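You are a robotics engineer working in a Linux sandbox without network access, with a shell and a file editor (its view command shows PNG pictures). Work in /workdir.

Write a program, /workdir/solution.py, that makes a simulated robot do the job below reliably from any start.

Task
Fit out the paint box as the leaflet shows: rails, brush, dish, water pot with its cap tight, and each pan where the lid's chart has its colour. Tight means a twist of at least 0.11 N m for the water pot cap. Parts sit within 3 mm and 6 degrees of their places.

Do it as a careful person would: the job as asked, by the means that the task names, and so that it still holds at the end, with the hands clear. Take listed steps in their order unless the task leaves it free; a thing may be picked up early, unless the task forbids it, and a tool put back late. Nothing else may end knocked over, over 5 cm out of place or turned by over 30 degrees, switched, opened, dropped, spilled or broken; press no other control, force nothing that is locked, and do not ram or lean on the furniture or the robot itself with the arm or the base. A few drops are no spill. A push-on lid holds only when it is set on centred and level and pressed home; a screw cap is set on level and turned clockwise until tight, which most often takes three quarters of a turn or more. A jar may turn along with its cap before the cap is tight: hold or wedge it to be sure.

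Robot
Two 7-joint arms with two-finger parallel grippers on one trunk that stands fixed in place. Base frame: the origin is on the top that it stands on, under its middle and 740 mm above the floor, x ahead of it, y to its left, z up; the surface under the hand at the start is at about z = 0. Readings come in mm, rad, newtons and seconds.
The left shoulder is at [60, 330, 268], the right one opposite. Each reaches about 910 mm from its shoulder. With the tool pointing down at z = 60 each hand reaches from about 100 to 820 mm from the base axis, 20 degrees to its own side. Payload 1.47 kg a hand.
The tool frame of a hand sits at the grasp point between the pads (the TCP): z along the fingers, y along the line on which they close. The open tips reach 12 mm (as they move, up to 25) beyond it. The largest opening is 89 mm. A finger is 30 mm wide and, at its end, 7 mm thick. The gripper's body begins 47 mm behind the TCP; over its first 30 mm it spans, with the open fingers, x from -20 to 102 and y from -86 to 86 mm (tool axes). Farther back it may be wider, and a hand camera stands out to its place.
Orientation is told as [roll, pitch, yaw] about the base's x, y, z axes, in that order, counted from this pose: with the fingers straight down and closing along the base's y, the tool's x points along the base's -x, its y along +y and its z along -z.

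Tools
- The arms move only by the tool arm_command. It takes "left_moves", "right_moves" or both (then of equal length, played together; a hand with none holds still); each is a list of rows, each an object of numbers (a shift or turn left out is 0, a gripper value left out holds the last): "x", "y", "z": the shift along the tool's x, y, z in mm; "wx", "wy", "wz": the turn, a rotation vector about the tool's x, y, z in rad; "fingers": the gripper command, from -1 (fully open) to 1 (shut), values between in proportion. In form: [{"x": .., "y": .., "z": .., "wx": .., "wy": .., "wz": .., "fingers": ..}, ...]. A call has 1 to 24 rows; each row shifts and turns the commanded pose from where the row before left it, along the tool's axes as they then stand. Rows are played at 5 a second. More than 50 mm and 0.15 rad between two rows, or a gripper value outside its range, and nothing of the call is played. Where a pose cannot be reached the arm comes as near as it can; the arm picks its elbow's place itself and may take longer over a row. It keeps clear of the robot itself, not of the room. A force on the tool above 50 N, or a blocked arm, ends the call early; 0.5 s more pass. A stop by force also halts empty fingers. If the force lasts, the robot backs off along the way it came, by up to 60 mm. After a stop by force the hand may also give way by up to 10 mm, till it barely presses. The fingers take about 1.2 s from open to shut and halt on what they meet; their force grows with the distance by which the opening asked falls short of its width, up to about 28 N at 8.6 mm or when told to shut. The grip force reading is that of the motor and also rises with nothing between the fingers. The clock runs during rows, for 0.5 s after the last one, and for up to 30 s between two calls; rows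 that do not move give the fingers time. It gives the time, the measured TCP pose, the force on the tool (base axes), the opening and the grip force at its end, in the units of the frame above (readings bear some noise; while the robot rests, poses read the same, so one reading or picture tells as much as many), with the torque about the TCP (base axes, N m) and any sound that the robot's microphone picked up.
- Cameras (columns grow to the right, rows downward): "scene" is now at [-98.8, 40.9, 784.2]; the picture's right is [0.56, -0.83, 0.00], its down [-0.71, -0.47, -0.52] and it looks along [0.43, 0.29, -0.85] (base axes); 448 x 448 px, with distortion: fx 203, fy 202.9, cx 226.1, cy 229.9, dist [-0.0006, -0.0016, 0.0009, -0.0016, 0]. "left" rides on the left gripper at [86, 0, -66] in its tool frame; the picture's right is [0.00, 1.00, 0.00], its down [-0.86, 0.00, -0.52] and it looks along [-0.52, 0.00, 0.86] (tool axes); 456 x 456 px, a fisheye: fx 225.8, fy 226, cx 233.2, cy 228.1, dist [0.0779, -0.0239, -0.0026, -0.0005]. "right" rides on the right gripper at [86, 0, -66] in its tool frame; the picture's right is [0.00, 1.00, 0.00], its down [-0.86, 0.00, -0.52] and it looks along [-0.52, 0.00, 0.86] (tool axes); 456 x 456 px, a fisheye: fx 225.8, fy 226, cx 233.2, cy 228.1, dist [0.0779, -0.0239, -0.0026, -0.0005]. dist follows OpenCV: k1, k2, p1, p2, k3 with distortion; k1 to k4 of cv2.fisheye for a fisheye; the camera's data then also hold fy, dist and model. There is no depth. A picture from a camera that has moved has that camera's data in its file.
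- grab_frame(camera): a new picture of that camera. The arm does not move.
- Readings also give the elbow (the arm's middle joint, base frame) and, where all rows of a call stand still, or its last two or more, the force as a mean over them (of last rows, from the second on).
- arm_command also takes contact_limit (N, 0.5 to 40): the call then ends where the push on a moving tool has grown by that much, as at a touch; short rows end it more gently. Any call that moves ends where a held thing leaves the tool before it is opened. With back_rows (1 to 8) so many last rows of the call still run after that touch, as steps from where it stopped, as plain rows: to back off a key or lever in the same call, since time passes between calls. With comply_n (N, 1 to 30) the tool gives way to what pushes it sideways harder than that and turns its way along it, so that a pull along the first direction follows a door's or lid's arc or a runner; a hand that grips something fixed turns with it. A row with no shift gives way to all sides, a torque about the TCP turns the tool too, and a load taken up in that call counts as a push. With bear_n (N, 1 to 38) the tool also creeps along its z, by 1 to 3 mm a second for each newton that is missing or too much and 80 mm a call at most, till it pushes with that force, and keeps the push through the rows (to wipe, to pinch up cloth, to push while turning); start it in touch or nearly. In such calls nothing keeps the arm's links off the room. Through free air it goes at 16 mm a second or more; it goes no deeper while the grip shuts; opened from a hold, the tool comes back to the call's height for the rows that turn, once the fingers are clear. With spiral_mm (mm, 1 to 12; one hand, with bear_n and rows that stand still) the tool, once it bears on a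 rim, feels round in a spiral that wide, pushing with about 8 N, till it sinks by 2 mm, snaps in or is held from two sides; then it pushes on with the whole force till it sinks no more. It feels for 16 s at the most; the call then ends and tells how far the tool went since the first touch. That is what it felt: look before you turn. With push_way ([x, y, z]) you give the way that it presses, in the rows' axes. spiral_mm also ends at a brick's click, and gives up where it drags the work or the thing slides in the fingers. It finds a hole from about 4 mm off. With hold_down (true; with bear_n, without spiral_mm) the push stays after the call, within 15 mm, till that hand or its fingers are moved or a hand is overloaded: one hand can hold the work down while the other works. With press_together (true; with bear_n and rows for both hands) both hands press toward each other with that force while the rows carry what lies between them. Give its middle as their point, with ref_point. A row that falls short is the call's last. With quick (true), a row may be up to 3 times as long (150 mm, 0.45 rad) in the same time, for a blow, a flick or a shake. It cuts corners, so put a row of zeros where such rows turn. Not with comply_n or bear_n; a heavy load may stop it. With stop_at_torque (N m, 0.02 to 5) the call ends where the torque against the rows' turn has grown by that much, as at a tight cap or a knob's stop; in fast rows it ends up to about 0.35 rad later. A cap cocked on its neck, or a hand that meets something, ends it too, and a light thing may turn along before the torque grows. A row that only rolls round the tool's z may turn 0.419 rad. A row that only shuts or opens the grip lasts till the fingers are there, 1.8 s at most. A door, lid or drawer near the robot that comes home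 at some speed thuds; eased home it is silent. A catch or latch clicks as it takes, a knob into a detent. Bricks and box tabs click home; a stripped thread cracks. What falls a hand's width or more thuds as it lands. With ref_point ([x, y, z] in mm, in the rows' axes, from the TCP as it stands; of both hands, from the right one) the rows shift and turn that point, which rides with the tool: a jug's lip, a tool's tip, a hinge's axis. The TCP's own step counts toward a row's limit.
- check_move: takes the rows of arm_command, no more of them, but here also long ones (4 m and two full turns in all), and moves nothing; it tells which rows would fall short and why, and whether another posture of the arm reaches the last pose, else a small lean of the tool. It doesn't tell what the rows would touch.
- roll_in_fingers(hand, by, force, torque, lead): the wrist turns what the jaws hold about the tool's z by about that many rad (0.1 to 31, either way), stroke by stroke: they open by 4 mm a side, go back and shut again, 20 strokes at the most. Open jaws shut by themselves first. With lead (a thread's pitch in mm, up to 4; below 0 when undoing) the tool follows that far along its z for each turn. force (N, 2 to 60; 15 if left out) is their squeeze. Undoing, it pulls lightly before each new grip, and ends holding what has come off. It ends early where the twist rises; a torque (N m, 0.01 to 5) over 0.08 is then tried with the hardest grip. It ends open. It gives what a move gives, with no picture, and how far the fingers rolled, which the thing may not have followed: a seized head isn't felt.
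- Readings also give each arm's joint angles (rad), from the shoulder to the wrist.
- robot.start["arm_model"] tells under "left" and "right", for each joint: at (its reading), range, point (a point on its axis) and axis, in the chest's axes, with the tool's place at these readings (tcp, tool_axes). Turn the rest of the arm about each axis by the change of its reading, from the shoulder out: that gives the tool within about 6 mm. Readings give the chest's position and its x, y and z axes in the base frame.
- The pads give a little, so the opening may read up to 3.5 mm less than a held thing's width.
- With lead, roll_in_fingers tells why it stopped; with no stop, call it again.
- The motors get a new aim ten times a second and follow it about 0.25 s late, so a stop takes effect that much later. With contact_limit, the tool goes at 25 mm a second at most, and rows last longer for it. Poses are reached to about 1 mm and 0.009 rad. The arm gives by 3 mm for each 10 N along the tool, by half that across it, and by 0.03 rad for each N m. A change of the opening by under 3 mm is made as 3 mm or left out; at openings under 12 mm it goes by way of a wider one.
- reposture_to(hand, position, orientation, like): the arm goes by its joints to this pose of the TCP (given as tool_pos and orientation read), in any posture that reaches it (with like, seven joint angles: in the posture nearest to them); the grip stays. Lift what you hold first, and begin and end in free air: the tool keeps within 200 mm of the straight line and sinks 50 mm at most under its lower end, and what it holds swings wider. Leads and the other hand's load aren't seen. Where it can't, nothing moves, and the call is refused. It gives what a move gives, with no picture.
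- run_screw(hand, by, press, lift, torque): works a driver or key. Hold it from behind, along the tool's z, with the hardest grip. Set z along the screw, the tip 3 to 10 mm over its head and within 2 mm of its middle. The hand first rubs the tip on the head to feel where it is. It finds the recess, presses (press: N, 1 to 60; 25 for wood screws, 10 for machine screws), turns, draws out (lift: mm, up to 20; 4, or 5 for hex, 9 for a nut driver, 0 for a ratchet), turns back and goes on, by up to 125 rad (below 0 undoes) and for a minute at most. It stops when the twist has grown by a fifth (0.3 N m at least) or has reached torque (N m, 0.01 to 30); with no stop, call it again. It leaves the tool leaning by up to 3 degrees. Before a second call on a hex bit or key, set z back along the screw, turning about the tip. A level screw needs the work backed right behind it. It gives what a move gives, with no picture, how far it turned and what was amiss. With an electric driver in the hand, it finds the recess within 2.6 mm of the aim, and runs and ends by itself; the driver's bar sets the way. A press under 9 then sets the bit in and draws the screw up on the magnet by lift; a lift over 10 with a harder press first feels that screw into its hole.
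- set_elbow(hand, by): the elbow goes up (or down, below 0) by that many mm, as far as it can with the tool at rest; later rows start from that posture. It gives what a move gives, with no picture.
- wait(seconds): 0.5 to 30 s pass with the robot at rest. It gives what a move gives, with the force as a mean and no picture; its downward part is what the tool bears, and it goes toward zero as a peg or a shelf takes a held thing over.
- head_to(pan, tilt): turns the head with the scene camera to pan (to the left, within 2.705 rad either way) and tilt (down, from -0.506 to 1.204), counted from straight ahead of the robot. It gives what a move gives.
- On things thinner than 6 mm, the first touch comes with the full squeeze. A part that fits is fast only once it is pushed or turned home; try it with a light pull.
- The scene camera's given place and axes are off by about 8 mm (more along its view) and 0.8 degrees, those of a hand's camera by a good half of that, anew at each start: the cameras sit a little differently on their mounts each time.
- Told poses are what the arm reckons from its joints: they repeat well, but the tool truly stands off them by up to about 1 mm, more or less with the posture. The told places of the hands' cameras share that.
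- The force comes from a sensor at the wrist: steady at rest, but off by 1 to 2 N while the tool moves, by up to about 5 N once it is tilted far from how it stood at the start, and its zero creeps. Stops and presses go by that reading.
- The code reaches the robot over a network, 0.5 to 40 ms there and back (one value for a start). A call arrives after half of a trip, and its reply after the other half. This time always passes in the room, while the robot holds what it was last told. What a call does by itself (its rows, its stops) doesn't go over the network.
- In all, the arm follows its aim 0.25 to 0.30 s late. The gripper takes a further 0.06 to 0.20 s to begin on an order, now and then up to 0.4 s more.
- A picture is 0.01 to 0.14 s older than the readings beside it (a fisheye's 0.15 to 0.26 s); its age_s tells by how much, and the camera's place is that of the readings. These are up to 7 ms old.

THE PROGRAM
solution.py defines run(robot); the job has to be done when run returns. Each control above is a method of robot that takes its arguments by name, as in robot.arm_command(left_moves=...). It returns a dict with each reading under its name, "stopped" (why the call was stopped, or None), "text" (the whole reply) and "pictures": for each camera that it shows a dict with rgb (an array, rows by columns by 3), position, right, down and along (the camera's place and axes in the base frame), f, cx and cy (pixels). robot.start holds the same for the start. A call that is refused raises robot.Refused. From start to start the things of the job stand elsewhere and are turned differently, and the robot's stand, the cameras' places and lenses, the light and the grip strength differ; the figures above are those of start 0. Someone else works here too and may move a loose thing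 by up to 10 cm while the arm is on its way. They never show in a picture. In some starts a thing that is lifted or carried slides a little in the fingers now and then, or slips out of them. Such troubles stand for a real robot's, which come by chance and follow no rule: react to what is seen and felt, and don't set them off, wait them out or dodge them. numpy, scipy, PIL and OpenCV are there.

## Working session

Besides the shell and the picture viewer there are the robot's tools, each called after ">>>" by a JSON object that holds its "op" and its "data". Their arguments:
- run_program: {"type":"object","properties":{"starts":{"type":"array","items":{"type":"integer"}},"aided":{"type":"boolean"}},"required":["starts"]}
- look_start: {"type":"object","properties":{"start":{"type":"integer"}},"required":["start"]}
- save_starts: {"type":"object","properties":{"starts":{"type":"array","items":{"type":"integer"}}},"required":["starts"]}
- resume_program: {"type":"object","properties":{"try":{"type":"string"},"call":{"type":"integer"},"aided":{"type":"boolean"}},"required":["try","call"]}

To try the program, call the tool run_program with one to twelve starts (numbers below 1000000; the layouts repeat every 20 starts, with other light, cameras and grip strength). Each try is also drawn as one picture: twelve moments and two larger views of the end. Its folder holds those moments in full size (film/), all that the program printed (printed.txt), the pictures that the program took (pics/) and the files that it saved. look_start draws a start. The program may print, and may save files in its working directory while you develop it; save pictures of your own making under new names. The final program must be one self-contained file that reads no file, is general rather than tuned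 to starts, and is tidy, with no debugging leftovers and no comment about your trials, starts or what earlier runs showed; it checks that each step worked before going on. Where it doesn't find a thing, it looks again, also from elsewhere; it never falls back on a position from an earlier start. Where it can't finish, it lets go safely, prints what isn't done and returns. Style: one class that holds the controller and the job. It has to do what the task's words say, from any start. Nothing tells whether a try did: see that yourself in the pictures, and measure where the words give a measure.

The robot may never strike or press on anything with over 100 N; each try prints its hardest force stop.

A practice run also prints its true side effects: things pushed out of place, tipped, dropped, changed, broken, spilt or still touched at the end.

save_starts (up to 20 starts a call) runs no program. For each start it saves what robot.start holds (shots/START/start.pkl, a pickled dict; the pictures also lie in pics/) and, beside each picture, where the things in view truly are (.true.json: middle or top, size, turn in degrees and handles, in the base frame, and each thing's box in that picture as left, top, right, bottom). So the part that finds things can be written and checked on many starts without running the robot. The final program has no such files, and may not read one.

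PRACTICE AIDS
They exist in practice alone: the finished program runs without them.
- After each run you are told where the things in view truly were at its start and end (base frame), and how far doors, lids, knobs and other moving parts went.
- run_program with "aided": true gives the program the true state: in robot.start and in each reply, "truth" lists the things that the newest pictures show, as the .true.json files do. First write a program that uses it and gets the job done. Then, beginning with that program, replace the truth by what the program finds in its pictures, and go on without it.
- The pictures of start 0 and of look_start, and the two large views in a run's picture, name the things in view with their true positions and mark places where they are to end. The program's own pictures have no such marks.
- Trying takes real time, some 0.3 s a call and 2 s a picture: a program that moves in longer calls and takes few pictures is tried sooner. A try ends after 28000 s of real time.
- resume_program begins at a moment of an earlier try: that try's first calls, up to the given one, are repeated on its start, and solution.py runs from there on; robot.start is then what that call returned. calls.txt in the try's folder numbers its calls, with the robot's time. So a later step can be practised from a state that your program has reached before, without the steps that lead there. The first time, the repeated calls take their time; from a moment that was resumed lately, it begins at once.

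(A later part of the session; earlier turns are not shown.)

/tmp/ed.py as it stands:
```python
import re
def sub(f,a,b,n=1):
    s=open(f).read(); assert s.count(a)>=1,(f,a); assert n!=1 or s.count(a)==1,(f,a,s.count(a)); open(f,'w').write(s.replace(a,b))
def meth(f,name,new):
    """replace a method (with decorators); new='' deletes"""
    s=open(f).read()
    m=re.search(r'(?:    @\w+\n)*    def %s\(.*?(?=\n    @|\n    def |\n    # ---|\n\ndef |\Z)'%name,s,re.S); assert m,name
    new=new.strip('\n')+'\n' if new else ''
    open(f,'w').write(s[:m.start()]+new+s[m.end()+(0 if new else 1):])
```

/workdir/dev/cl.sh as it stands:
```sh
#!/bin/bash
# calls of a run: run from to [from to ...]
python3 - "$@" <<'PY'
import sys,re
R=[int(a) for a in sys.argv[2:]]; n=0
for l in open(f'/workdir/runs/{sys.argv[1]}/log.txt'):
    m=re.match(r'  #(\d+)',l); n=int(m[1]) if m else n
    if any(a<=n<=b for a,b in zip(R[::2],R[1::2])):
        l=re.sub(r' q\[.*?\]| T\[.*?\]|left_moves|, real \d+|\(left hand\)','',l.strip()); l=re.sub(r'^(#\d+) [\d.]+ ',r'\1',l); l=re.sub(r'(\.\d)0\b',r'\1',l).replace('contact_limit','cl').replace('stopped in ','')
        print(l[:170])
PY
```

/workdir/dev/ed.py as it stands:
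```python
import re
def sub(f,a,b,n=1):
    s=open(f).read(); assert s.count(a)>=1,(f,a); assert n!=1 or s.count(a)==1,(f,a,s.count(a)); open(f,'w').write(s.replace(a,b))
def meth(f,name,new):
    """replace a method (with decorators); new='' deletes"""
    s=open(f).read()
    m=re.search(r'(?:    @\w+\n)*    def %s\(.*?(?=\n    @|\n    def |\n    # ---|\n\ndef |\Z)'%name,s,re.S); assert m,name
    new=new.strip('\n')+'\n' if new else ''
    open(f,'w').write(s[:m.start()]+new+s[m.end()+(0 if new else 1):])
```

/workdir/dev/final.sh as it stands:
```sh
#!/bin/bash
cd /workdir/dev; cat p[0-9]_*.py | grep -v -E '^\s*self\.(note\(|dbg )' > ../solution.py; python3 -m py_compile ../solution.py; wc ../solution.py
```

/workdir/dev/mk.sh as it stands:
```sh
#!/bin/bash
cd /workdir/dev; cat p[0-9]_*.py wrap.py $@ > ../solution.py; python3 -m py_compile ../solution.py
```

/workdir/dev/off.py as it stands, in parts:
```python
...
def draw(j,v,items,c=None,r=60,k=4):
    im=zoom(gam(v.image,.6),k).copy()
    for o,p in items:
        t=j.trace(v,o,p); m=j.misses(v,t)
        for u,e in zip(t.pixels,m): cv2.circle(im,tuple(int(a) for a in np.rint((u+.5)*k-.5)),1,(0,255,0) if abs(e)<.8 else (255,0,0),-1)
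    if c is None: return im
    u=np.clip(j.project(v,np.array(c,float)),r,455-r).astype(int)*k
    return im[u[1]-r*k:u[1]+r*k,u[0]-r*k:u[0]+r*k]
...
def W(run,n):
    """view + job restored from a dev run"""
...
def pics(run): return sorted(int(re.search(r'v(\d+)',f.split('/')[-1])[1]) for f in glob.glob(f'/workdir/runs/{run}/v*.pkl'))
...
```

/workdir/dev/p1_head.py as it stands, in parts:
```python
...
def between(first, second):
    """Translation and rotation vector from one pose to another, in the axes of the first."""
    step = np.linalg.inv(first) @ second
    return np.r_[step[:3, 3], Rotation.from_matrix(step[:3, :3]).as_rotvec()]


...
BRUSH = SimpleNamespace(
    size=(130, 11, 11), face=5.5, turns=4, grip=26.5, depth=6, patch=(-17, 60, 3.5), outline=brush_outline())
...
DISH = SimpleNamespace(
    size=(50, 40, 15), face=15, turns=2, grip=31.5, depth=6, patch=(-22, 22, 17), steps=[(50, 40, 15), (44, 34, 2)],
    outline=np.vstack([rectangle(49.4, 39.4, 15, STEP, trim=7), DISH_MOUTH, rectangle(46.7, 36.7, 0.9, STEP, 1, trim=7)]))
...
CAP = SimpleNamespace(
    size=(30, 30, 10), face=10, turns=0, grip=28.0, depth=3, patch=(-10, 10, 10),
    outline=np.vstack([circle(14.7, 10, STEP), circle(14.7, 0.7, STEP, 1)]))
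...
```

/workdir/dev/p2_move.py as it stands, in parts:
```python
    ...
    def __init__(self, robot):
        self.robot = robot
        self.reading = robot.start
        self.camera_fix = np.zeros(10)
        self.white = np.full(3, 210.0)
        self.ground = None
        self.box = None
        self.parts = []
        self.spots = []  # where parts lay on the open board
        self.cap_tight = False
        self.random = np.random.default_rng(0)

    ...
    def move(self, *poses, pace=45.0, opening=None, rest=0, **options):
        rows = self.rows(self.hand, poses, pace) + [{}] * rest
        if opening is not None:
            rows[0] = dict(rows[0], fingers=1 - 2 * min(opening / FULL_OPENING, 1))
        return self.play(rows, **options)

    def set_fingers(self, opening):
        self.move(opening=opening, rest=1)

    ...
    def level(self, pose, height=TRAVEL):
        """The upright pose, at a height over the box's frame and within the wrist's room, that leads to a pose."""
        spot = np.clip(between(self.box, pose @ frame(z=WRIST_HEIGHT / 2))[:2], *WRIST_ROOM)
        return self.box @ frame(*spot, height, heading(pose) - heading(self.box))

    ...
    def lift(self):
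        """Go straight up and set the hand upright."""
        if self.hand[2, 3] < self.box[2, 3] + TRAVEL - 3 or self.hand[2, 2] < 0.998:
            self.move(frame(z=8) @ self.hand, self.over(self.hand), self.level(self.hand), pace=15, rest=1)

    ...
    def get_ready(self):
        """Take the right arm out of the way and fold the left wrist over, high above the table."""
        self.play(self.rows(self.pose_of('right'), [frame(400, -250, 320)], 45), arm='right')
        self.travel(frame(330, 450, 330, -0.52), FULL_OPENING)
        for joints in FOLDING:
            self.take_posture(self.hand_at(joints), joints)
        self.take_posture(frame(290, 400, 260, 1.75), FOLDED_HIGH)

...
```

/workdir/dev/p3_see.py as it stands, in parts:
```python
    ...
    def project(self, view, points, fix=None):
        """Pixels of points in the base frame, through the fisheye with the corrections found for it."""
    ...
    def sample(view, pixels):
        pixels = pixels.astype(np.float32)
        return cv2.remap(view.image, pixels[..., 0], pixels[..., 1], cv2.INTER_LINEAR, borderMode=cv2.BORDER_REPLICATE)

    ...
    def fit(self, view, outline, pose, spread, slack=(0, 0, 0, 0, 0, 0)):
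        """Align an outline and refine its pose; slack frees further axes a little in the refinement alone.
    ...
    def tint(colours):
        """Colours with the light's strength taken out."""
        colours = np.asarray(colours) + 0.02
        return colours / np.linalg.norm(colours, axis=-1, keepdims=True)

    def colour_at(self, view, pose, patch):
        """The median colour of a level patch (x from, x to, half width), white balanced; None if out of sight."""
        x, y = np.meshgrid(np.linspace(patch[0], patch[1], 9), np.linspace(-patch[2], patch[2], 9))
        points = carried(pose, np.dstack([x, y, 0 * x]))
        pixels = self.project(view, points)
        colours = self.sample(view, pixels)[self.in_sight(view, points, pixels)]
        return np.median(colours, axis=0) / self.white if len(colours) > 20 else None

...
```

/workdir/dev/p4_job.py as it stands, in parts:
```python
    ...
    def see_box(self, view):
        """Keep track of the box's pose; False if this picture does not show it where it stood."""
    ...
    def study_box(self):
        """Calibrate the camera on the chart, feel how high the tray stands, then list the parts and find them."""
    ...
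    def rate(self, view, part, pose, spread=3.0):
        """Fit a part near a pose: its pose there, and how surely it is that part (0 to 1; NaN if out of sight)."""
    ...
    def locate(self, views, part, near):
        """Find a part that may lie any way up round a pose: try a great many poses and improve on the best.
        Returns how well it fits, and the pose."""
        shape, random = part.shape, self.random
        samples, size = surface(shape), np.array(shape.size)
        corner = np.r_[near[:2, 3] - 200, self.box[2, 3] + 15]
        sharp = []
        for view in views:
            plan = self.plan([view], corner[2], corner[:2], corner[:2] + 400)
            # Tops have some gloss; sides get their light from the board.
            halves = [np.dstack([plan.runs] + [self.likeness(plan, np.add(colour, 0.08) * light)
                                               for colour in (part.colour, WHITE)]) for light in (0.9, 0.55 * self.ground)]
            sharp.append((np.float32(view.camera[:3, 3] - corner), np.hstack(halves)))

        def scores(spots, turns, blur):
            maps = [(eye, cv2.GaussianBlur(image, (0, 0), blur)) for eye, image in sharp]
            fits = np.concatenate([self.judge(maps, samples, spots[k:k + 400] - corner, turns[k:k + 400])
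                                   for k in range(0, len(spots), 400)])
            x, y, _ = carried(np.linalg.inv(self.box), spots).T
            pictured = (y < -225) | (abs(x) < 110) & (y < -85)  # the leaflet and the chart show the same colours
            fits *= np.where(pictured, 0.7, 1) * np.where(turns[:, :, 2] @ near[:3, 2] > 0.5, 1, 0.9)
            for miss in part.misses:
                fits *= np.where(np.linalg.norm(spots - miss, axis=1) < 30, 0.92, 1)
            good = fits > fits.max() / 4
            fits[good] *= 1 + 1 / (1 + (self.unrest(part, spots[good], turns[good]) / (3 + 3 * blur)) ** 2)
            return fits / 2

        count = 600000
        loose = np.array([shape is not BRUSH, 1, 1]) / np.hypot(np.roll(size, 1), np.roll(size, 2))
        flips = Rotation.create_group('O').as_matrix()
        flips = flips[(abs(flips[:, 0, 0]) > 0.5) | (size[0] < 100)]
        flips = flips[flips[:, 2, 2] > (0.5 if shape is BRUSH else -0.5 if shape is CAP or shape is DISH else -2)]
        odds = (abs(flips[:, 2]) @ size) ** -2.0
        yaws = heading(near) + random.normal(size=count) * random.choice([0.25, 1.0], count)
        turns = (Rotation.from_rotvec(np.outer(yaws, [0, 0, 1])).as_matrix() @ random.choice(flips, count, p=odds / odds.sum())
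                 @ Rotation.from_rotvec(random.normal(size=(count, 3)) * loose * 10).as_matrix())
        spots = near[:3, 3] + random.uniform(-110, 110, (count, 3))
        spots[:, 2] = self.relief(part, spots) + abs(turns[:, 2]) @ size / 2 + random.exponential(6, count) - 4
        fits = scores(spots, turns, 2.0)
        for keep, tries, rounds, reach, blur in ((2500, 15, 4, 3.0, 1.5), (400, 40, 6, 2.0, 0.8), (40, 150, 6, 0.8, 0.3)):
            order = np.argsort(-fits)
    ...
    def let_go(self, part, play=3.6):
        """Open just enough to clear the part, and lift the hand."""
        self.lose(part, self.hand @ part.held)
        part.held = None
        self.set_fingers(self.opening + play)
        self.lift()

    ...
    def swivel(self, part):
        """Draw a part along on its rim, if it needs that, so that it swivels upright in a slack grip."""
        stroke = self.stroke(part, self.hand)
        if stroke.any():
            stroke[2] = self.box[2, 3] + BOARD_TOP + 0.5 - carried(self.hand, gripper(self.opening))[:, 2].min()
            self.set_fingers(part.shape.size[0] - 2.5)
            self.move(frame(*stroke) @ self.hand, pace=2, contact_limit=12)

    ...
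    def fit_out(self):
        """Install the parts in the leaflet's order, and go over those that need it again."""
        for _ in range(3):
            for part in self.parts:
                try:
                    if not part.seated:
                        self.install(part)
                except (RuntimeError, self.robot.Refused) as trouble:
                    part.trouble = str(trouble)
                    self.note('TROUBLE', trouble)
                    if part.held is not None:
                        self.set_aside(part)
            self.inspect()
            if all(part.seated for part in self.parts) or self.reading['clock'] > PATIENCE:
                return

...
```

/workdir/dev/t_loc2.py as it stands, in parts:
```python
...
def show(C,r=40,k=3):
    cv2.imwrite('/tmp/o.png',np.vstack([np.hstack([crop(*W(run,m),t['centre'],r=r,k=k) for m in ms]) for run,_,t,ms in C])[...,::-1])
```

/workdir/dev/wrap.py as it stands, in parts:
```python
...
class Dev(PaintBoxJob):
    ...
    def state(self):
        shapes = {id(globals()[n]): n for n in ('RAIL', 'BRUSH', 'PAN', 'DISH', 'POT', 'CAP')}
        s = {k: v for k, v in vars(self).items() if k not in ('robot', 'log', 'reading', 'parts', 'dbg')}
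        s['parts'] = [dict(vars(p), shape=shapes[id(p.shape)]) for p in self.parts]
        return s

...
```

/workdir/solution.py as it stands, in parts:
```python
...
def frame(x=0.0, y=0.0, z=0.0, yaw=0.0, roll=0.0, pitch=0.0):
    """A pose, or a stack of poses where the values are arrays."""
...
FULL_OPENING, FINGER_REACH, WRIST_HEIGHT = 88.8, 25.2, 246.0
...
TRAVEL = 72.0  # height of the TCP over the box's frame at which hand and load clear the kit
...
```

```bash
cd /workdir/dev; ./cl.sh 030_start5 138 141 168 171 198 201 228 231 262 265 | grep -v aside| cut -c1-120; grep -B2 "contact_limit=12" ../runs/029_start6/log.txt | sed -E 's/.*F(\[[^]]*\]).*op([0-9.]*).*/\1 \2/' | paste - - - - 
```

```text
#138 =9 [405.4 91.6 85.0] [0.0 1.05 1.57] F[0.3 0.1 0.3] op28.5
#139 =16 cl=2.5 [405.1 92.7 43.7] [0.0 1.05 1.57] F[0.4 -0.5 1.7] op28.5 row 13 : touch
#140 =1 [405.0 92.8 43.4] [0.0 1.05 1.57] F[0.2 -0.1 0.3] op28.0
#141 =23 cl=12 [405.2 134.6 34.5] [0.0 1.05 1.57] F[1.3 -1.7 3.5] op28.0
#168 =9 [404.6 91.4 85.2] [-0.0 1.05 1.57] F[1.0 0.1 0.2] op29.6
#169 =16 cl=2.5 [404.8 91.6 43.5] [-0.0 1.05 1.57] F[0.8 0.3 1.4] op29.6 row 13 : touch
#170 =1 [404.8 91.6 43.5] [-0.0 1.05 1.57] F[0.7 -0.1 0.6] op29.6
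#171 =23 cl=12 [404.3 121.5 36.9] [-0.0 1.05 1.57] F[1.2 -0.5 0.8] op28.5 row 16 : the held thing left the tool; the com
#198 =9 [404.6 88.9 85.3] [0.0 1.05 1.57] F[0.3 0.0 0.0] op30.1
#199 =16 cl=2.5 [404.8 88.7 45.2] [0.0 1.05 1.57] F[0.8 -0.2 0.9] op30.1 row 13 : touch
#200 =1 [404.7 88.8 45.2] [0.0 1.05 1.57] F[0.5 0.1 0.4] op30.1
#201 =23 cl=12 [405.0 132.2 35.2] [0.0 1.05 1.57] F[1.4 -0.8 1.4] op29.6
#228 =9 [404.9 94.3 85.3] [-0.01 1.05 1.56] F[0.9 -0.4 0.1] op30.1
#229 =16 cl=2.5 [405.1 93.0 43.5] [0.0 1.05 1.57] F[0.8 -0.1 1.0] op30.1 row 13 : touch
#230 =1 [405.1 93.0 43.5] [0.0 1.05 1.57] F[0.7 -0.3 0.4] op30.1
#231 =23 cl=12 [405.9 137.4 35.0] [0.01 1.05 1.58] F[0.5 -0.9 1.0] op29.6
#262 =9 [405.6 91.0 84.4] [-0.01 1.05 1.57] F[1.1 0.2 0.0] op29.6
#263 =16 cl=2.5 [405.5 90.8 43.8] [-0.0 1.05 1.57] F[1.0 0.4 0.9] op29.6 row 13 : touch
#264 =1 [405.5 90.8 43.8] [-0.0 1.05 1.57] F[0.8 0.0 0.3] op29.6
#265 =23 cl=12 [405.8 118.6 37.8] [-0.0 1.05 1.57] F[1.1 -0.3 0.8] op28.5 row 16 : the held thing left the tool; the com
[0.00 0.20 0.90] 	[-0.10 -0.10 0.40] 30.10	[-0.10 -0.50 1.30] 29.40	--
[0.40 -0.10 1.00] 	[0.20 -0.30 0.00] 28.50	[0.00 0.10 -0.20] 28.50	--
[0.80 0.50 1.30] 	[0.20 0.20 0.20] 28.50	[-0.20 -2.80 7.60] 28.50	--
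[0.20 0.10 0.60] 	[0.10 0.00 0.10] 28.80	[0.20 -0.10 -0.20] 28.80	--
[0.60 0.20 0.10] 	[0.50 0.20 -0.20] 29.40	[1.50 1.00 3.90] 	--
[0.50 0.20 0.40] 	[0.20 0.10 0.20] 27.60	[0.00 0.00 -0.10] 27.60	--
[0.50 0.30 0.60] 	[0.30 0.20 0.30] 29.40	[0.30 0.30 0.40] 29.40	--
[0.30 0.20 1.40] 	[0.20 0.00 0.80] 30.10	[0.90 -0.80 2.30] 29.40	--
[0.20 0.10 1.00] 	[-0.20 -0.10 0.60] 29.40	[0.20 -0.10 2.00] 29.40	
```

```bash
cd /workdir/dev; cat > /tmp/a.py <<'E'
from ed import *
f='p4_job.py'
sub(f,"self.set_fingers(part.shape.size[0] - 2.5)","self.set_fingers(part.shape.size[0] - 3.7)")
sub(f,"""        flips = flips[flips[:, 2, 2] > (0.5 if shape is BRUSH else -0.5 if shape is CAP or shape is DISH else -2)]
""","""        flips = flips[flips[:, 2, 2] > upness]
""")
sub(f,"""        sharp = []
        for view in views:""","""        upness = 0.5 if shape is BRUSH else -0.5 if shape is CAP or shape is DISH else -2  # these look alike overturned
        sharp = []
        for view in views:""")
sub(f,"""            for miss in part.misses:""","""            fits *= turns[:, 2, 2] > upness
            for miss in part.misses:""")
from off import *
run='030_start31'; ims=[]
for n in pics(run)[:10]:
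    j,v=W(run,n)
    y,x=np.meshgrid(np.arange(620,160,-.5),np.arange(720,440,-.5)); P=np.dstack([x,y,0*x+1])
    ims.append(j.sample(v,j.project(v,P)))
cv2.imwrite('/tmp/o.png',np.vstack([ims[0],ims[1]])[...,::-1])
E
python3 - < /tmp/a.py; ls ../runs | head -20
```

```text
002_start1
003_start0
004_start0
005_start0
006_start0
007_start0
008_start17
009_start17
010_start17
011_start0
011_start17
012_start0
013_start0
014_start0
015_start21
015_start22
016_start23
016_start24
017_start0
018_start5[ WARN:0@0.749] global loadsave.cpp:1063 imwrite_ Unsupported depth image for selected encoder is fallbacked to CV_8U.
```

View /tmp/o.png

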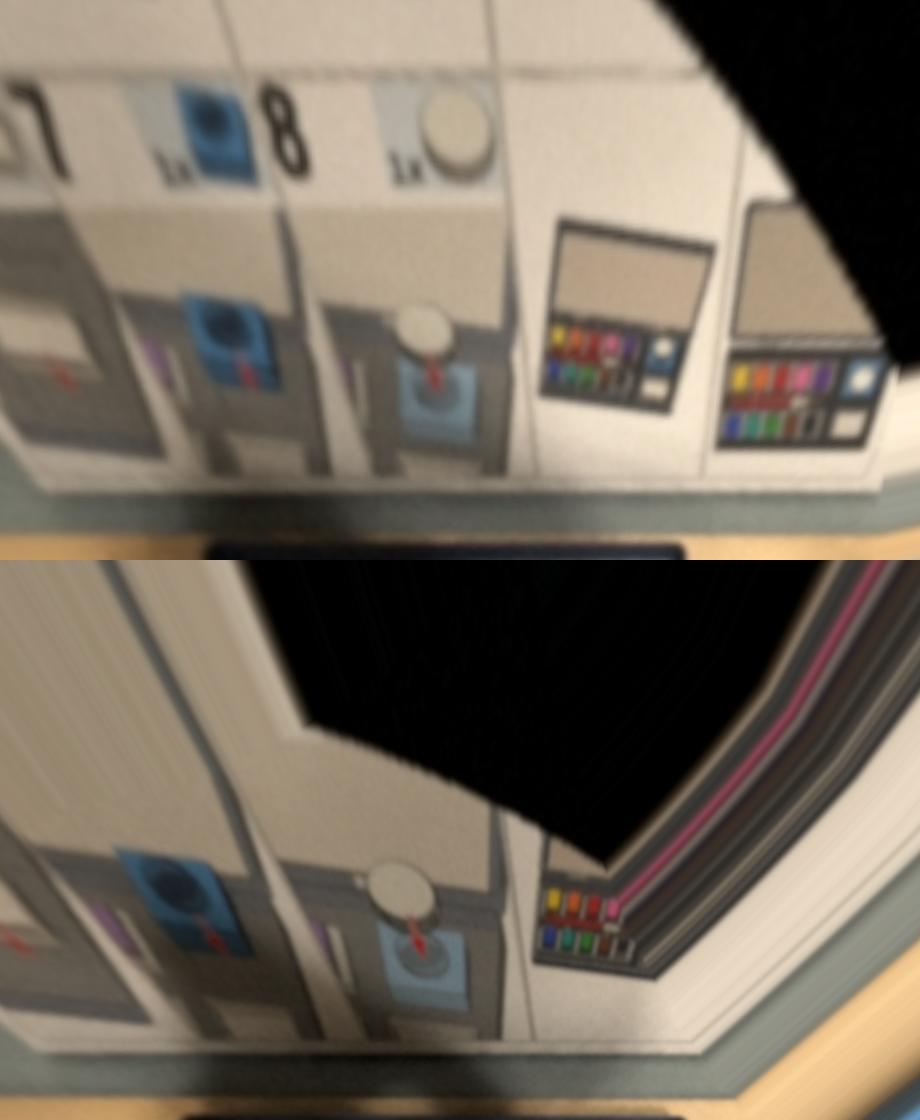

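```bash
cd /workdir/dev; cat > /tmp/a.py <<'E'
from ed import *
f='p4_job.py'
meth(f,'run','''    def withdraw(self):
        """Set down whatever is still held, and take the hand clear."""
        for part in self.parts:
            if part.held is not None:
                self.move(frame(z=-TRAVEL) @ self.hand, pace=4, contact_limit=2.5)
                self.let_go(part)
        self.lift()
        self.move(self.level(self.hand, 200), opening=FULL_OPENING)

    def run(self):
        try:
            self.get_ready()
            self.study_box()
            self.fit_out()
        except self.troubles as trouble:
            print(f'Stopped: {trouble}.')
        if self.box is not None:
            self.withdraw()
        missing = [f'{part.name} ({part.trouble})' for part in self.parts if not part.seated]
        if missing or not self.parts:
            print('Not done:', ', '.join(missing) or 'all of the job')
        else:
            print('The paint box is fitted out and the cap is tight.')
''')
sub(f,"except (RuntimeError, self.robot.Refused) as trouble:","except self.troubles as trouble:")
sub('p2_move.py',"        self.reading = robot.start\n","        self.troubles = RuntimeError, ValueError, robot.Refused\n        self.reading = robot.start\n")
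E
python3 - < /tmp/a.py; ./final.sh; awk '{if(length>120) print FILENAME":"FNR": "length}' p*.py | tr '\n' ' '; python3 - <<'E'
import re,ast
s=open('/workdir/solution.py').read(); t=ast.parse(s)
names=[n.name for n in ast.walk(t) if isinstance(n,ast.FunctionDef)]+[n.id for n in ast.walk(t) if isinstance(n,ast.Name) and isinstance(n.ctx,ast.Store)]
print('unused',[n for n in set(names) if len(re.findall(r'\b%s\b'%n,s))<2])
E
tail -n 8 ../solution.py
```

```text
 1289  8989 72118 ../solution.py
p1_head.py:49: 122 p1_head.py:111: 125 p1_head.py:161: 122 p2_move.py:118: 121 p3_see.py:129: 122 p3_see.py:164: 123 p3_see.py:235: 123 p4_job.py:33: 122 p4_job.py:178: 123 p4_job.py:202: 127 p4_job.py:207: 122 p4_job.py:209: 123 p4_job.py:254: 124 p4_job.py:378: 123 p4_job.py:382: 121 p4_job.py:449: 122 p4_job.py:479: 122 unused ['__init__']
        if missing or not self.parts:
            print('Not done:', ', '.join(missing) or 'all of the job')
        else:
            print('The paint box is fitted out and the cap is tight.')


def run(robot):
    PaintBoxJob(robot).run()
```

```bash
cd /workdir/dev; mkdir -p bak4; cp p*.py bak4/; ./mk.sh
```

```text
(no output)
```

>>> {"op": "run_program", "data": {"starts": [32,33,34,35,36,38], "aided": true}}

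```text
start 32: the program ran to its end; ended at 603 s after 428 calls; force stops 0; side effects: none; picture: runs/031_start32/film.png
truly, at the start (base frame, mm): pan rail middle [328.0, 630.0, 16.0], turned -90.0 degrees; pan rail middle [328.0, 150.0, 16.0], turned -90.0 degrees; yellow paint pan middle [255.0, 590.0, 15.0], turned -90.0 degrees; orange paint pan middle [190.0, 100.0, 15.0], turned -90.0 degrees; red paint pan middle [190.0, 620.0, 15.0], turned -90.0 degrees; pink paint pan middle [255.0, 130.0, 15.0], turned -90.0 degrees; purple paint pan middle [190.0, 220.0, 15.0], turned -90.0 degrees; blue paint pan middle [255.0, 650.0, 15.0], turned -90.0 degrees; teal paint pan middle [190.0, 160.0, 15.0], turned -90.0 degrees; green paint pan middle [190.0, 560.0, 15.0], turned -90.0 degrees; brown paint pan middle [255.0, 190.0, 15.0], turned -90.0 degrees; black paint pan middle [190.0, 680.0, 15.0], turned -90.0 degrees; red travel brush middle [400.0, 630.0, 23.0], turned -90.0 degrees; square mixing dish middle [405.0, 75.0, 17.0], turned -90.0 degrees; square water pot middle [405.0, 200.0, 24.0], turned -90.0 degrees; water pot cap middle [405.0, 140.0, 14.0], turned -90.0 degrees
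truly, at the end (base frame, mm): pan rail middle [259.0, 425.0, 20.0], turned -90.0 degrees; pan rail middle [199.0, 425.0, 20.0], turned -90.0 degrees; yellow paint pan middle [259.0, 479.0, 29.0], turned -90.0 degrees; orange paint pan middle [259.0, 452.0, 29.0], turned -90.0 degrees; red paint pan middle [259.0, 425.0, 29.0], turned -90.0 degrees; pink paint pan middle [259.0, 398.0, 29.0], turned -90.0 degrees; purple paint pan middle [259.0, 371.0, 29.0], turned -90.0 degrees; blue paint pan middle [199.0, 479.0, 29.0], turned -90.0 degrees; teal paint pan middle [199.0, 451.0, 29.0], turned -90.0 degrees; green paint pan middle [199.0, 425.0, 29.0], turned -90.0 degrees; brown paint pan middle [198.0, 397.0, 29.0], turned -90.0 degrees; black paint pan middle [199.0, 371.0, 29.0], turned -90.0 degrees; red travel brush middle [229.0, 424.0, 33.0], turned -90.0 degrees; square mixing dish middle [200.0, 317.0, 21.0], turned -90.0 degrees; square water pot middle [258.0, 316.0, 28.0], turned -89.0 degrees; water pot cap middle [258.0, 316.0, 39.0], turned 91.0 degrees
The paint box is fitted out and the cap is tight.

start 33: the program ran to its end; ended at 550 s after 403 calls; force stops 0; side effects: none; picture: runs/031_start33/film.png
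truly, at the start (base frame, mm): pan rail middle [328.0, 630.0, 16.0], turned -90.0 degrees; pan rail middle [328.0, 150.0, 16.0], turned -90.0 degrees; yellow paint pan middle [255.0, 590.0, 15.0], turned -90.0 degrees; orange paint pan middle [190.0, 100.0, 15.0], turned -90.0 degrees; red paint pan middle [190.0, 620.0, 15.0], turned -90.0 degrees; pink paint pan middle [255.0, 130.0, 15.0], turned -90.0 degrees; purple paint pan middle [190.0, 220.0, 15.0], turned -90.0 degrees; blue paint pan middle [255.0, 650.0, 15.0], turned -90.0 degrees; teal paint pan middle [190.0, 160.0, 15.0], turned -90.0 degrees; green paint pan middle [190.0, 560.0, 15.0], turned -90.0 degrees; brown paint pan middle [255.0, 190.0, 15.0], turned -90.0 degrees; black paint pan middle [190.0, 680.0, 15.0], turned -90.0 degrees; red travel brush middle [400.0, 630.0, 23.0], turned -90.0 degrees; square mixing dish middle [405.0, 75.0, 17.0], turned -90.0 degrees; square water pot middle [405.0, 200.0, 24.0], turned -90.0 degrees; water pot cap middle [405.0, 140.0, 14.0], turned -90.0 degrees
truly, at the end (base frame, mm): pan rail middle [259.0, 424.0, 20.0], turned -90.0 degrees; pan rail middle [198.0, 424.0, 20.0], turned -90.0 degrees; yellow paint pan middle [259.0, 478.0, 29.0], turned -90.0 degrees; orange paint pan middle [259.0, 451.0, 29.0], turned -90.0 degrees; red paint pan middle [259.0, 424.0, 29.0], turned -90.0 degrees; pink paint pan middle [259.0, 397.0, 29.0], turned -90.0 degrees; purple paint pan middle [259.0, 370.0, 29.0], turned -90.0 degrees; blue paint pan middle [199.0, 479.0, 29.0], turned -90.0 degrees; teal paint pan middle [198.0, 451.0, 29.0], turned -90.0 degrees; green paint pan middle [199.0, 424.0, 29.0], turned -90.0 degrees; brown paint pan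 middle [198.0, 397.0, 29.0], turned -90.0 degrees; black paint pan middle [198.0, 370.0, 29.0], turned -90.0 degrees; red travel brush middle [229.0, 425.0, 33.0], turned -91.0 degrees; square mixing dish middle [200.0, 316.0, 21.0], turned -90.0 degrees; square water pot middle [258.0, 316.0, 28.0], turned -89.0 degrees; water pot cap middle [258.0, 316.0, 39.0], turned 91.0 degrees
The paint box is fitted out and the cap is tight.

start 34: the program ran to its end; ended at 556 s after 410 calls; force stops 0; side effects: none; picture: runs/031_start34/film.png
truly, at the start (base frame, mm): pan rail middle [328.0, 630.0, 16.0], turned -90.0 degrees; pan rail middle [328.0, 150.0, 16.0], turned -90.0 degrees; yellow paint pan middle [255.0, 590.0, 15.0], turned -90.0 degrees; orange paint pan middle [190.0, 100.0, 15.0], turned -90.0 degrees; red paint pan middle [190.0, 620.0, 15.0], turned -90.0 degrees; pink paint pan middle [255.0, 130.0, 15.0], turned -90.0 degrees; purple paint pan middle [190.0, 220.0, 15.0], turned -90.0 degrees; blue paint pan middle [255.0, 650.0, 15.0], turned -90.0 degrees; teal paint pan middle [190.0, 160.0, 15.0], turned -90.0 degrees; green paint pan middle [190.0, 560.0, 15.0], turned -90.0 degrees; brown paint pan middle [255.0, 190.0, 15.0], turned -90.0 degrees; black paint pan middle [190.0, 680.0, 15.0], turned -90.0 degrees; red travel brush middle [400.0, 630.0, 23.0], turned -90.0 degrees; square mixing dish middle [405.0, 75.0, 17.0], turned -90.0 degrees; square water pot middle [405.0, 200.0, 24.0], turned -90.0 degrees; water pot cap middle [405.0, 140.0, 14.0], turned -90.0 degrees
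truly, at the end (base frame, mm): pan rail middle [259.0, 425.0, 20.0], turned -90.0 degrees; pan rail middle [199.0, 425.0, 20.0], turned -90.0 degrees; yellow paint pan middle [260.0, 479.0, 29.0], turned -90.0 degrees; orange paint pan middle [259.0, 452.0, 29.0], turned -91.0 degrees; red paint pan middle [260.0, 425.0, 29.0], turned -90.0 degrees; pink paint pan middle [259.0, 398.0, 29.0], turned -90.0 degrees; purple paint pan middle [259.0, 371.0, 29.0], turned -90.0 degrees; blue paint pan middle [199.0, 479.0, 29.0], turned -90.0 degrees; teal paint pan middle [199.0, 451.0, 29.0], turned -90.0 degrees; green paint pan middle [199.0, 425.0, 29.0], turned -90.0 degrees; brown paint pan middle [199.0, 398.0, 29.0], turned -90.0 degrees; black paint pan middle [199.0, 371.0, 29.0], turned -90.0 degrees; red travel brush middle [229.0, 425.0, 33.0], turned -90.0 degrees; square mixing dish middle [200.0, 317.0, 21.0], turned -90.0 degrees; square water pot middle [258.0, 317.0, 28.0], turned -89.0 degrees; water pot cap middle [258.0, 317.0, 39.0], turned 91.0 degrees
The paint box is fitted out and the cap is tight.

start 35: the program ran to its end; ended at 627 s after 440 calls; force stops 0; side effects: none; picture: runs/031_start35/film.png
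truly, at the start (base frame, mm): pan rail middle [328.0, 630.0, 16.0], turned -90.0 degrees; pan rail middle [328.0, 150.0, 16.0], turned -90.0 degrees; yellow paint pan middle [255.0, 590.0, 15.0], turned -90.0 degrees; orange paint pan middle [190.0, 100.0, 15.0], turned -90.0 degrees; red paint pan middle [190.0, 620.0, 15.0], turned -90.0 degrees; pink paint pan middle [255.0, 130.0, 15.0], turned -90.0 degrees; purple paint pan middle [190.0, 220.0, 15.0], turned -90.0 degrees; blue paint pan middle [255.0, 650.0, 15.0], turned -90.0 degrees; teal paint pan middle [190.0, 160.0, 15.0], turned -90.0 degrees; green paint pan middle [190.0, 560.0, 15.0], turned -90.0 degrees; brown paint pan middle [255.0, 190.0, 15.0], turned -90.0 degrees; black paint pan middle [190.0, 680.0, 15.0], turned -90.0 degrees; red travel brush middle [400.0, 630.0, 23.0], turned -90.0 degrees; square mixing dish middle [405.0, 75.0, 17.0], turned -90.0 degrees; square water pot middle [405.0, 200.0, 24.0], turned -90.0 degrees; water pot cap middle [405.0, 140.0, 14.0], turned -90.0 degrees
truly, at the end (base frame, mm): pan rail middle [259.0, 425.0, 20.0], turned -90.0 degrees; pan rail middle [199.0, 424.0, 20.0], turned -90.0 degrees; yellow paint pan middle [259.0, 479.0, 29.0], turned -90.0 degrees; orange paint pan middle [259.0, 452.0, 29.0], turned -90.0 degrees; red paint pan middle [259.0, 425.0, 29.0], turned -90.0 degrees; pink paint pan middle [259.0, 398.0, 29.0], turned -90.0 degrees; purple paint pan middle [259.0, 371.0, 29.0], turned -90.0 degrees; blue paint pan middle [199.0, 478.0, 29.0], turned -90.0 degrees; teal paint pan middle [199.0, 451.0, 29.0], turned -90.0 degrees; green paint pan middle [199.0, 424.0, 29.0], turned -90.0 degrees; brown paint pan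 middle [198.0, 397.0, 29.0], turned -90.0 degrees; black paint pan middle [198.0, 370.0, 29.0], turned -90.0 degrees; red travel brush middle [228.0, 425.0, 33.0], turned -90.0 degrees; square mixing dish middle [199.0, 317.0, 21.0], turned -91.0 degrees; square water pot middle [257.0, 316.0, 28.0], turned -90.0 degrees; water pot cap middle [257.0, 316.0, 39.0], turned 90.0 degrees
truly, parts that move: paint box lid turns from 0 (shut) to 180 (open) degrees: 180 at the start, 180 to 180 on the way, 180 at the end
The paint box is fitted out and the cap is tight.

start 36: the program ran to its end; ended at 517 s after 386 calls; force stops 0; side effects: none; picture: runs/031_start36/film.png
truly, at the start (base frame, mm): pan rail middle [328.0, 630.0, 16.0], turned -90.0 degrees; pan rail middle [328.0, 150.0, 16.0], turned -90.0 degrees; yellow paint pan middle [255.0, 590.0, 15.0], turned -90.0 degrees; orange paint pan middle [190.0, 100.0, 15.0], turned -90.0 degrees; red paint pan middle [190.0, 620.0, 15.0], turned -90.0 degrees; pink paint pan middle [255.0, 130.0, 15.0], turned -90.0 degrees; purple paint pan middle [190.0, 220.0, 15.0], turned -90.0 degrees; blue paint pan middle [255.0, 650.0, 15.0], turned -90.0 degrees; teal paint pan middle [190.0, 160.0, 15.0], turned -90.0 degrees; green paint pan middle [190.0, 560.0, 15.0], turned -90.0 degrees; brown paint pan middle [255.0, 190.0, 15.0], turned -90.0 degrees; black paint pan middle [190.0, 680.0, 15.0], turned -90.0 degrees; red travel brush middle [400.0, 630.0, 23.0], turned -90.0 degrees; square mixing dish middle [405.0, 75.0, 17.0], turned -90.0 degrees; square water pot middle [405.0, 200.0, 24.0], turned -90.0 degrees; water pot cap middle [405.0, 140.0, 14.0], turned -90.0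 degrees
truly, at the end (base frame, mm): pan rail middle [259.0, 425.0, 20.0], turned -90.0 degrees; pan rail middle [199.0, 425.0, 20.0], turned -90.0 degrees; yellow paint pan middle [259.0, 479.0, 29.0], turned -90.0 degrees; orange paint pan middle [259.0, 452.0, 29.0], turned -90.0 degrees; red paint pan middle [259.0, 425.0, 29.0], turned -90.0 degrees; pink paint pan middle [259.0, 397.0, 29.0], turned -90.0 degrees; purple paint pan middle [259.0, 371.0, 29.0], turned -90.0 degrees; blue paint pan middle [199.0, 479.0, 29.0], turned -90.0 degrees; teal paint pan middle [199.0, 451.0, 29.0], turned -90.0 degrees; green paint pan middle [199.0, 425.0, 29.0], turned -90.0 degrees; brown paint pan middle [198.0, 398.0, 29.0], turned -90.0 degrees; black paint pan middle [198.0, 371.0, 29.0], turned -90.0 degrees; red travel brush middle [229.0, 425.0, 33.0], turned -90.0 degrees; square mixing dish middle [199.0, 317.0, 21.0], turned -90.0 degrees; square water pot middle [257.0, 316.0, 28.0], turned -90.0 degrees; water pot cap middle [257.0, 316.0, 39.0], turned 91.0 degrees
truly, parts that move: paint box lid turns from 0 (shut) to 180 (open) degrees: 180 at the start, 180 to 180 on the way, 180 at the end
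The paint box is fitted out and the cap is tight.

start 38: the program ran to its end; ended at 507 s after 385 calls; force stops 0; side effects: none; picture: runs/031_start38/film.png
truly, at the start (base frame, mm): pan rail middle [328.0, 630.0, 16.0], turned -90.0 degrees; pan rail middle [328.0, 150.0, 16.0], turned -90.0 degrees; yellow paint pan middle [255.0, 590.0, 15.0], turned -90.0 degrees; orange paint pan middle [190.0, 100.0, 15.0], turned -90.0 degrees; red paint pan middle [190.0, 620.0, 15.0], turned -90.0 degrees; pink paint pan middle [255.0, 130.0, 15.0], turned -90.0 degrees; purple paint pan middle [190.0, 220.0, 15.0], turned -90.0 degrees; blue paint pan middle [255.0, 650.0, 15.0], turned -90.0 degrees; teal paint pan middle [190.0, 160.0, 15.0], turned -90.0 degrees; green paint pan middle [190.0, 560.0, 15.0], turned -90.0 degrees; brown paint pan middle [255.0, 190.0, 15.0], turned -90.0 degrees; black paint pan middle [190.0, 680.0, 15.0], turned -90.0 degrees; red travel brush middle [400.0, 630.0, 23.0], turned -90.0 degrees; square mixing dish middle [405.0, 75.0, 17.0], turned -90.0 degrees; square water pot middle [405.0, 200.0, 24.0], turned -90.0 degrees; water pot cap middle [405.0, 140.0, 14.0], turned -90.0 degrees
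truly, at the end (base frame, mm): pan rail middle [259.0, 424.0, 20.0], turned -90.0 degrees; pan rail middle [199.0, 425.0, 20.0], turned -91.0 degrees; yellow paint pan middle [259.0, 478.0, 29.0], turned -91.0 degrees; orange paint pan middle [259.0, 451.0, 29.0], turned -90.0 degrees; red paint pan middle [259.0, 424.0, 29.0], turned -90.0 degrees; pink paint pan middle [259.0, 397.0, 29.0], turned -90.0 degrees; purple paint pan middle [259.0, 370.0, 29.0], turned -90.0 degrees; blue paint pan middle [199.0, 479.0, 29.0], turned -90.0 degrees; teal paint pan middle [199.0, 452.0, 29.0], turned -90.0 degrees; green paint pan middle [199.0, 425.0, 29.0], turned -90.0 degrees; brown paint pan middle [198.0, 398.0, 29.0], turned -90.0 degrees; black paint pan middle [198.0, 370.0, 29.0], turned -91.0 degrees; red travel brush middle [229.0, 425.0, 33.0], turned -90.0 degrees; square mixing dish middle [199.0, 317.0, 21.0], turned -90.0 degrees; square water pot middle [257.0, 316.0, 28.0], turned -90.0 degrees; water pot cap middle [257.0, 316.0, 39.0], turned 90.0 degrees
truly, parts that move: paint box lid turns from 0 (shut) to 180 (open) degrees: 180 at the start, 180 to 180 on the way, 180 at the end
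The paint box is fitted out and the cap is tight.
```

```bash
cd /workdir/dev; ./ev.sh 031_
```

```text
## 031_start32 428 calls; F (11, 331) hover>0.75 held>0.38 felt<0.6 sits>0.68,<1.5 final(13)>0.58,<1.2
   #181 pan 5 backR: h0.78 g-1.6/0.38 #190 MISSED #204 located 0.44 <340 567 9 94 t2> h0.91 g-1.5/0.80 g0.1/0.69 f(-0.1,-0.4,0.6) s(0.3,-0.1)0.97
   #379 cap: h0.91 g-0.6/0.79 g0.6/0.41 #391 SLID #395 aside <327 151 36 179> <327 151 9 89> h0.86 g0.0/0.60 g0.1/0.56 f(0.0,-0.7,-0.4) screwed 9.37 True s(-0.4,0.0)0.92
## 031_start33 403 calls; F (9, 368) hover>0.68 held>0.51 felt<-0.0 sits>0.66,<1.2 final(12)>0.71,<1.1
   #305 dish: h0.78 g0.0/0.53 {#317  stopped in row 4 (left hand): the held thing left the tool; the commanded } #317 LOST <385 98 53 89> #330 located 0.51 <361 125 9 90 t2> h0.75 g-0.3/0.52 g-0.2/0.51 f(-0.4,0.0,-0.0) s(-0.5,0.0)0.74
   #372 cap: h0.91 g-0.0/0.78 g-0.2/0.61 f(0.3,0.2,-0.6) screwed 9.53 True s(-0.6,0.6)0.88 s(-1.0,0.2)1.00
## 031_start34 410 calls; F (11, 111) hover>0.77 held>0.50 felt<2.4 sits>0.70,<1.3 final(12)>0.63,<1.5
   #262 pan 4 frontR: h0.98 g-0.4/0.90 g-0.1/0.70 f(0.8,0.2,2.4) #290 aside <329 629 41 89> <329 629 8 89> h0.99 g-0.1/0.97 g0.3/0.83 f(-0.4,1.5,0.2) s(-0.8,1.0)0.89
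   #379 cap: h0.91 g0.4/0.77 g0.0/0.57 f(0.3,0.2,-0.5) screwed 9.34 True s(-0.8,0.3)0.78 s(-1.1,0.4)1.00
## 031_start35 440 calls; F (10, 315) hover>0.78 held>0.55 felt<0.4 sits>0.56,<1.9 final(12)>0.64,<1.0
   #216 pan 2 frontR: h0.92 g-0.5/0.95 {#228  stopped in row 7 (left hand): the held thing left the tool; the commanded } #228 LOST <273 300 53 89> #241 located 0.52 <258 323 13 90> #244 salvage 1.77 <260 323 45 -179 t2> <1 0 -32 -90 t2> #254 aside <328 150 40 179 t1> <327 149 8 90 t2> h0.02 #273 located 0.49 <322 70 8 -89> h0.90 g0.2/0.94 g0.0/1.00 f(-0.8,1.0,-0.7) s(-0.7,-0.2)0.87
   #409 cap: h0.86 g-0.7/0.65 g-0.1/0.71 f(-0.7,0.6,0.0) screwed 9.53 True s(-0.7,0.2)0.66 s(-1.6,-0.0)0.98
## 031_start36 386 calls; F (11, 196) hover>0.72 held>0.50 felt<0.6 sits>0.65,<1.6 final(12)>0.63,<1.5
   #355 cap: h0.89 g-0.0/0.67 g0.0/0.58 f(0.3,0.0,-0.7) screwed 9.27 True s(-0.5,0.5)0.83 s(-1.6,0.3)1.00
## 031_start38 385 calls; F (8, 88) hover>0.67 held>0.45 felt<0.3 sits>0.48,<2.1 final(13)>0.32,<5.9
   #354 cap: h0.83 g-0.1/0.60 g-0.0/0.45 f(0.3,0.4,-0.2) screwed 9.39 True s(-1.2,0.5)0.66 s(-1.7,0.4)0.88
```

```bash
cd /workdir/dev; cat > low.sh <<'E'
#!/bin/bash
# seat checks and held checks with thin margins
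for d in /workdir/runs/$1*; do awk -v r=${d##*_start} '/ look/{n=$1} /^=====/{p=$2" "$3} /^sits/{x=substr($2,2); d=sqrt(x*x+$3*$3); if(d>1.8||($9<0.5&&$9!="nan")) print r,n,$2,$3,$8,$9,$10,$11,$14} /^box/{if($NF<0.75||$(NF-1)>0.12) print r,n,"box",$(NF-1),$NF,p}' $d/log.txt; done
E
chmod +x low.sh; ./low.sh 031_; ./low.sh 030_start31
```

```text
35 #133 (1.6 -1.0 -0.7) 0.56 pan 2 back
38 #135 (1.4 -1.5 -2.4) 0.49 pan 2 back
38 #330 (-1.4 0.1 0.6) 0.48 dish  
38 #384 (5.8 -1.3 -0.7) 0.32 dish  
38 #384 (-0.7 -0.7 0.0) 0.44 pan 2 back
31 #180 (-0.1 -1.5 0.4) 0.49 pan 2 back
31 #430 (-1.7 0.6 -0.0) 0.77 cap  
31 #430 (-1.5 0.8 -0.4) 0.45 dish  
31 #430 (-0.5 1.9 0.3) 1.00 pan 1 front
31 #430 (-1.2 -1.6 -0.8) 0.55 pan 2 back
```

```bash
cd /workdir/dev; cat > /tmp/a.py <<'E'
from off import *
ims=[]
for run,n,k in (('031_start35',133,4),('031_start38',135,4),('030_start31',180,4),('031_start38',330,13),('031_start38',384,13),('031_start38',384,4)):
    j,v=W(run,n); j.see_box(v); p=j.parts[k]; seat=j.box@p.seat
    pose,s=j.rate(v,p,seat,4); sup=j.fit(v,p.shape.outline,pose,(0,)*6)[1]
    seen=j.colour_at(v,pose@frame(z=p.shape.face),p.shape.patch)
    print(run,n,between(seat,pose)[:2],'%.2f %.2f'%(s,sup),j.tint(seen),j.tint(p.colour),seen)
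    ims.append(draw(j,v,[(p.shape.outline,pose)],(seat@frame(z=8))[:3,3],r=50 if k==13 else 25,k=4 if k==13 else 8))
cv2.imwrite('/tmp/o.png',np.vstack([np.hstack(ims[:3]),np.hstack(ims[3:])])[...,::-1])
E
python3 - < /tmp/a.py
```

```text
Traceback (most recent call last):
  File "<stdin>", line 4, in <module>
  File "/workdir/dev/off.py", line 33, in W
    p=pickle.load(open(f'/workdir/runs/{run}/v{n}.pkl','rb')); v=SimpleNamespace(**p); v.image=v.image.astype(np.float32)
AttributeError: Can't get attribute 'Refused' on <module '__main__' from '<stdin>'>
```

View /tmp/o.png

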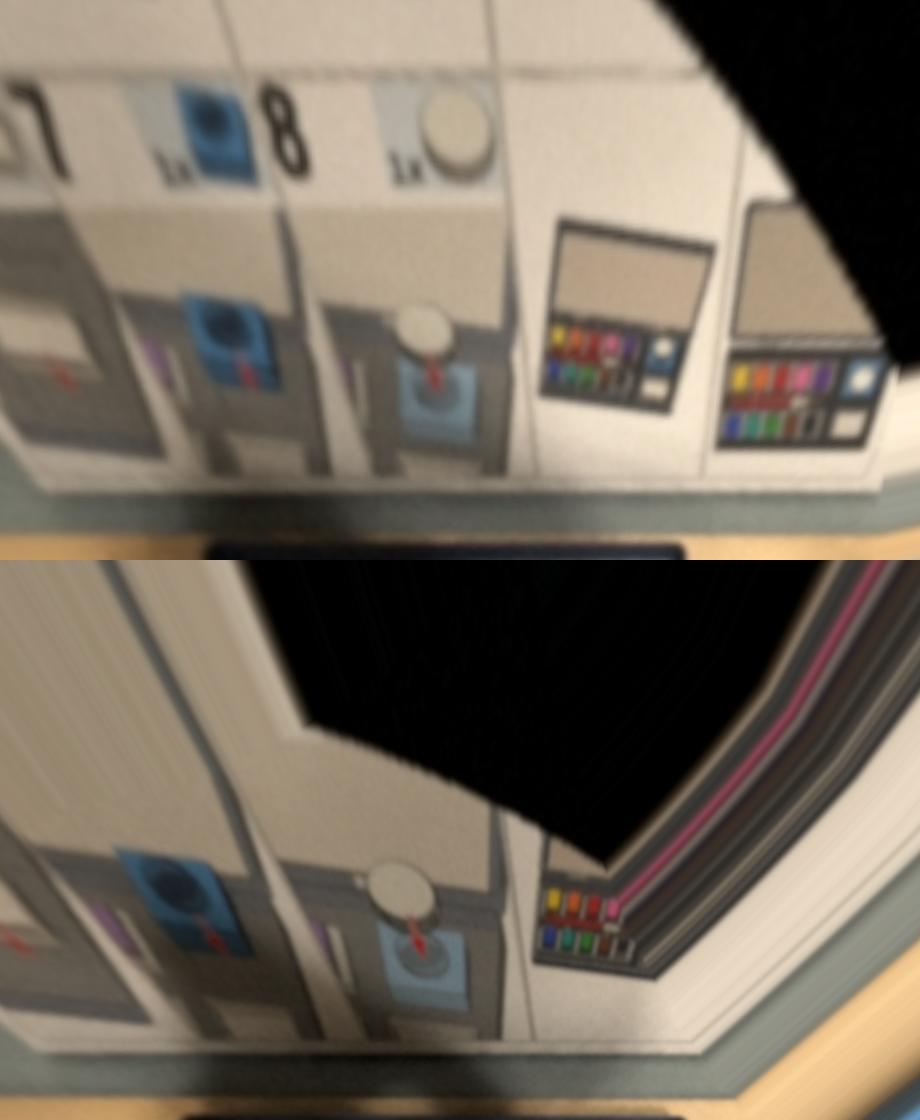

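```bash
cd /workdir/dev; echo "class Refused(Exception): pass" >> off.py; sed -i "s/'parts', 'dbg')/'parts', 'dbg', 'troubles')/" wrap.py; python3 - < /tmp/a.py
```

```text
031_start35 133 [ 1.64 -0.99] 0.56 0.59 [0.78 0.36 0.5 ] [0.74 0.36 0.57] [0.43 0.19 0.27]
031_start38 135 [ 1.39 -1.5 ] 0.49 0.53 [0.79 0.36 0.5 ] [0.74 0.37 0.56] [0.41 0.18 0.25]
030_start31 180 [-0.05 -1.52] 0.49 0.53 [0.79 0.36 0.49] [0.74 0.37 0.56] [0.42 0.18 0.25]
031_start38 330 [-1.39  0.05] 0.48 0.48 [0.6  0.58 0.55] [0.58 0.58 0.58] [0.62 0.6  0.58]
031_start38 384 [-0.9   0.78] 0.65 0.67 [0.61 0.58 0.54] [0.58 0.58 0.58] [0.43 0.4  0.37]
031_start38 384 [-1.22 -1.68] 0.50 0.50 [0.75 0.37 0.55] [0.74 0.37 0.56] [0.95 0.45 0.69]
```

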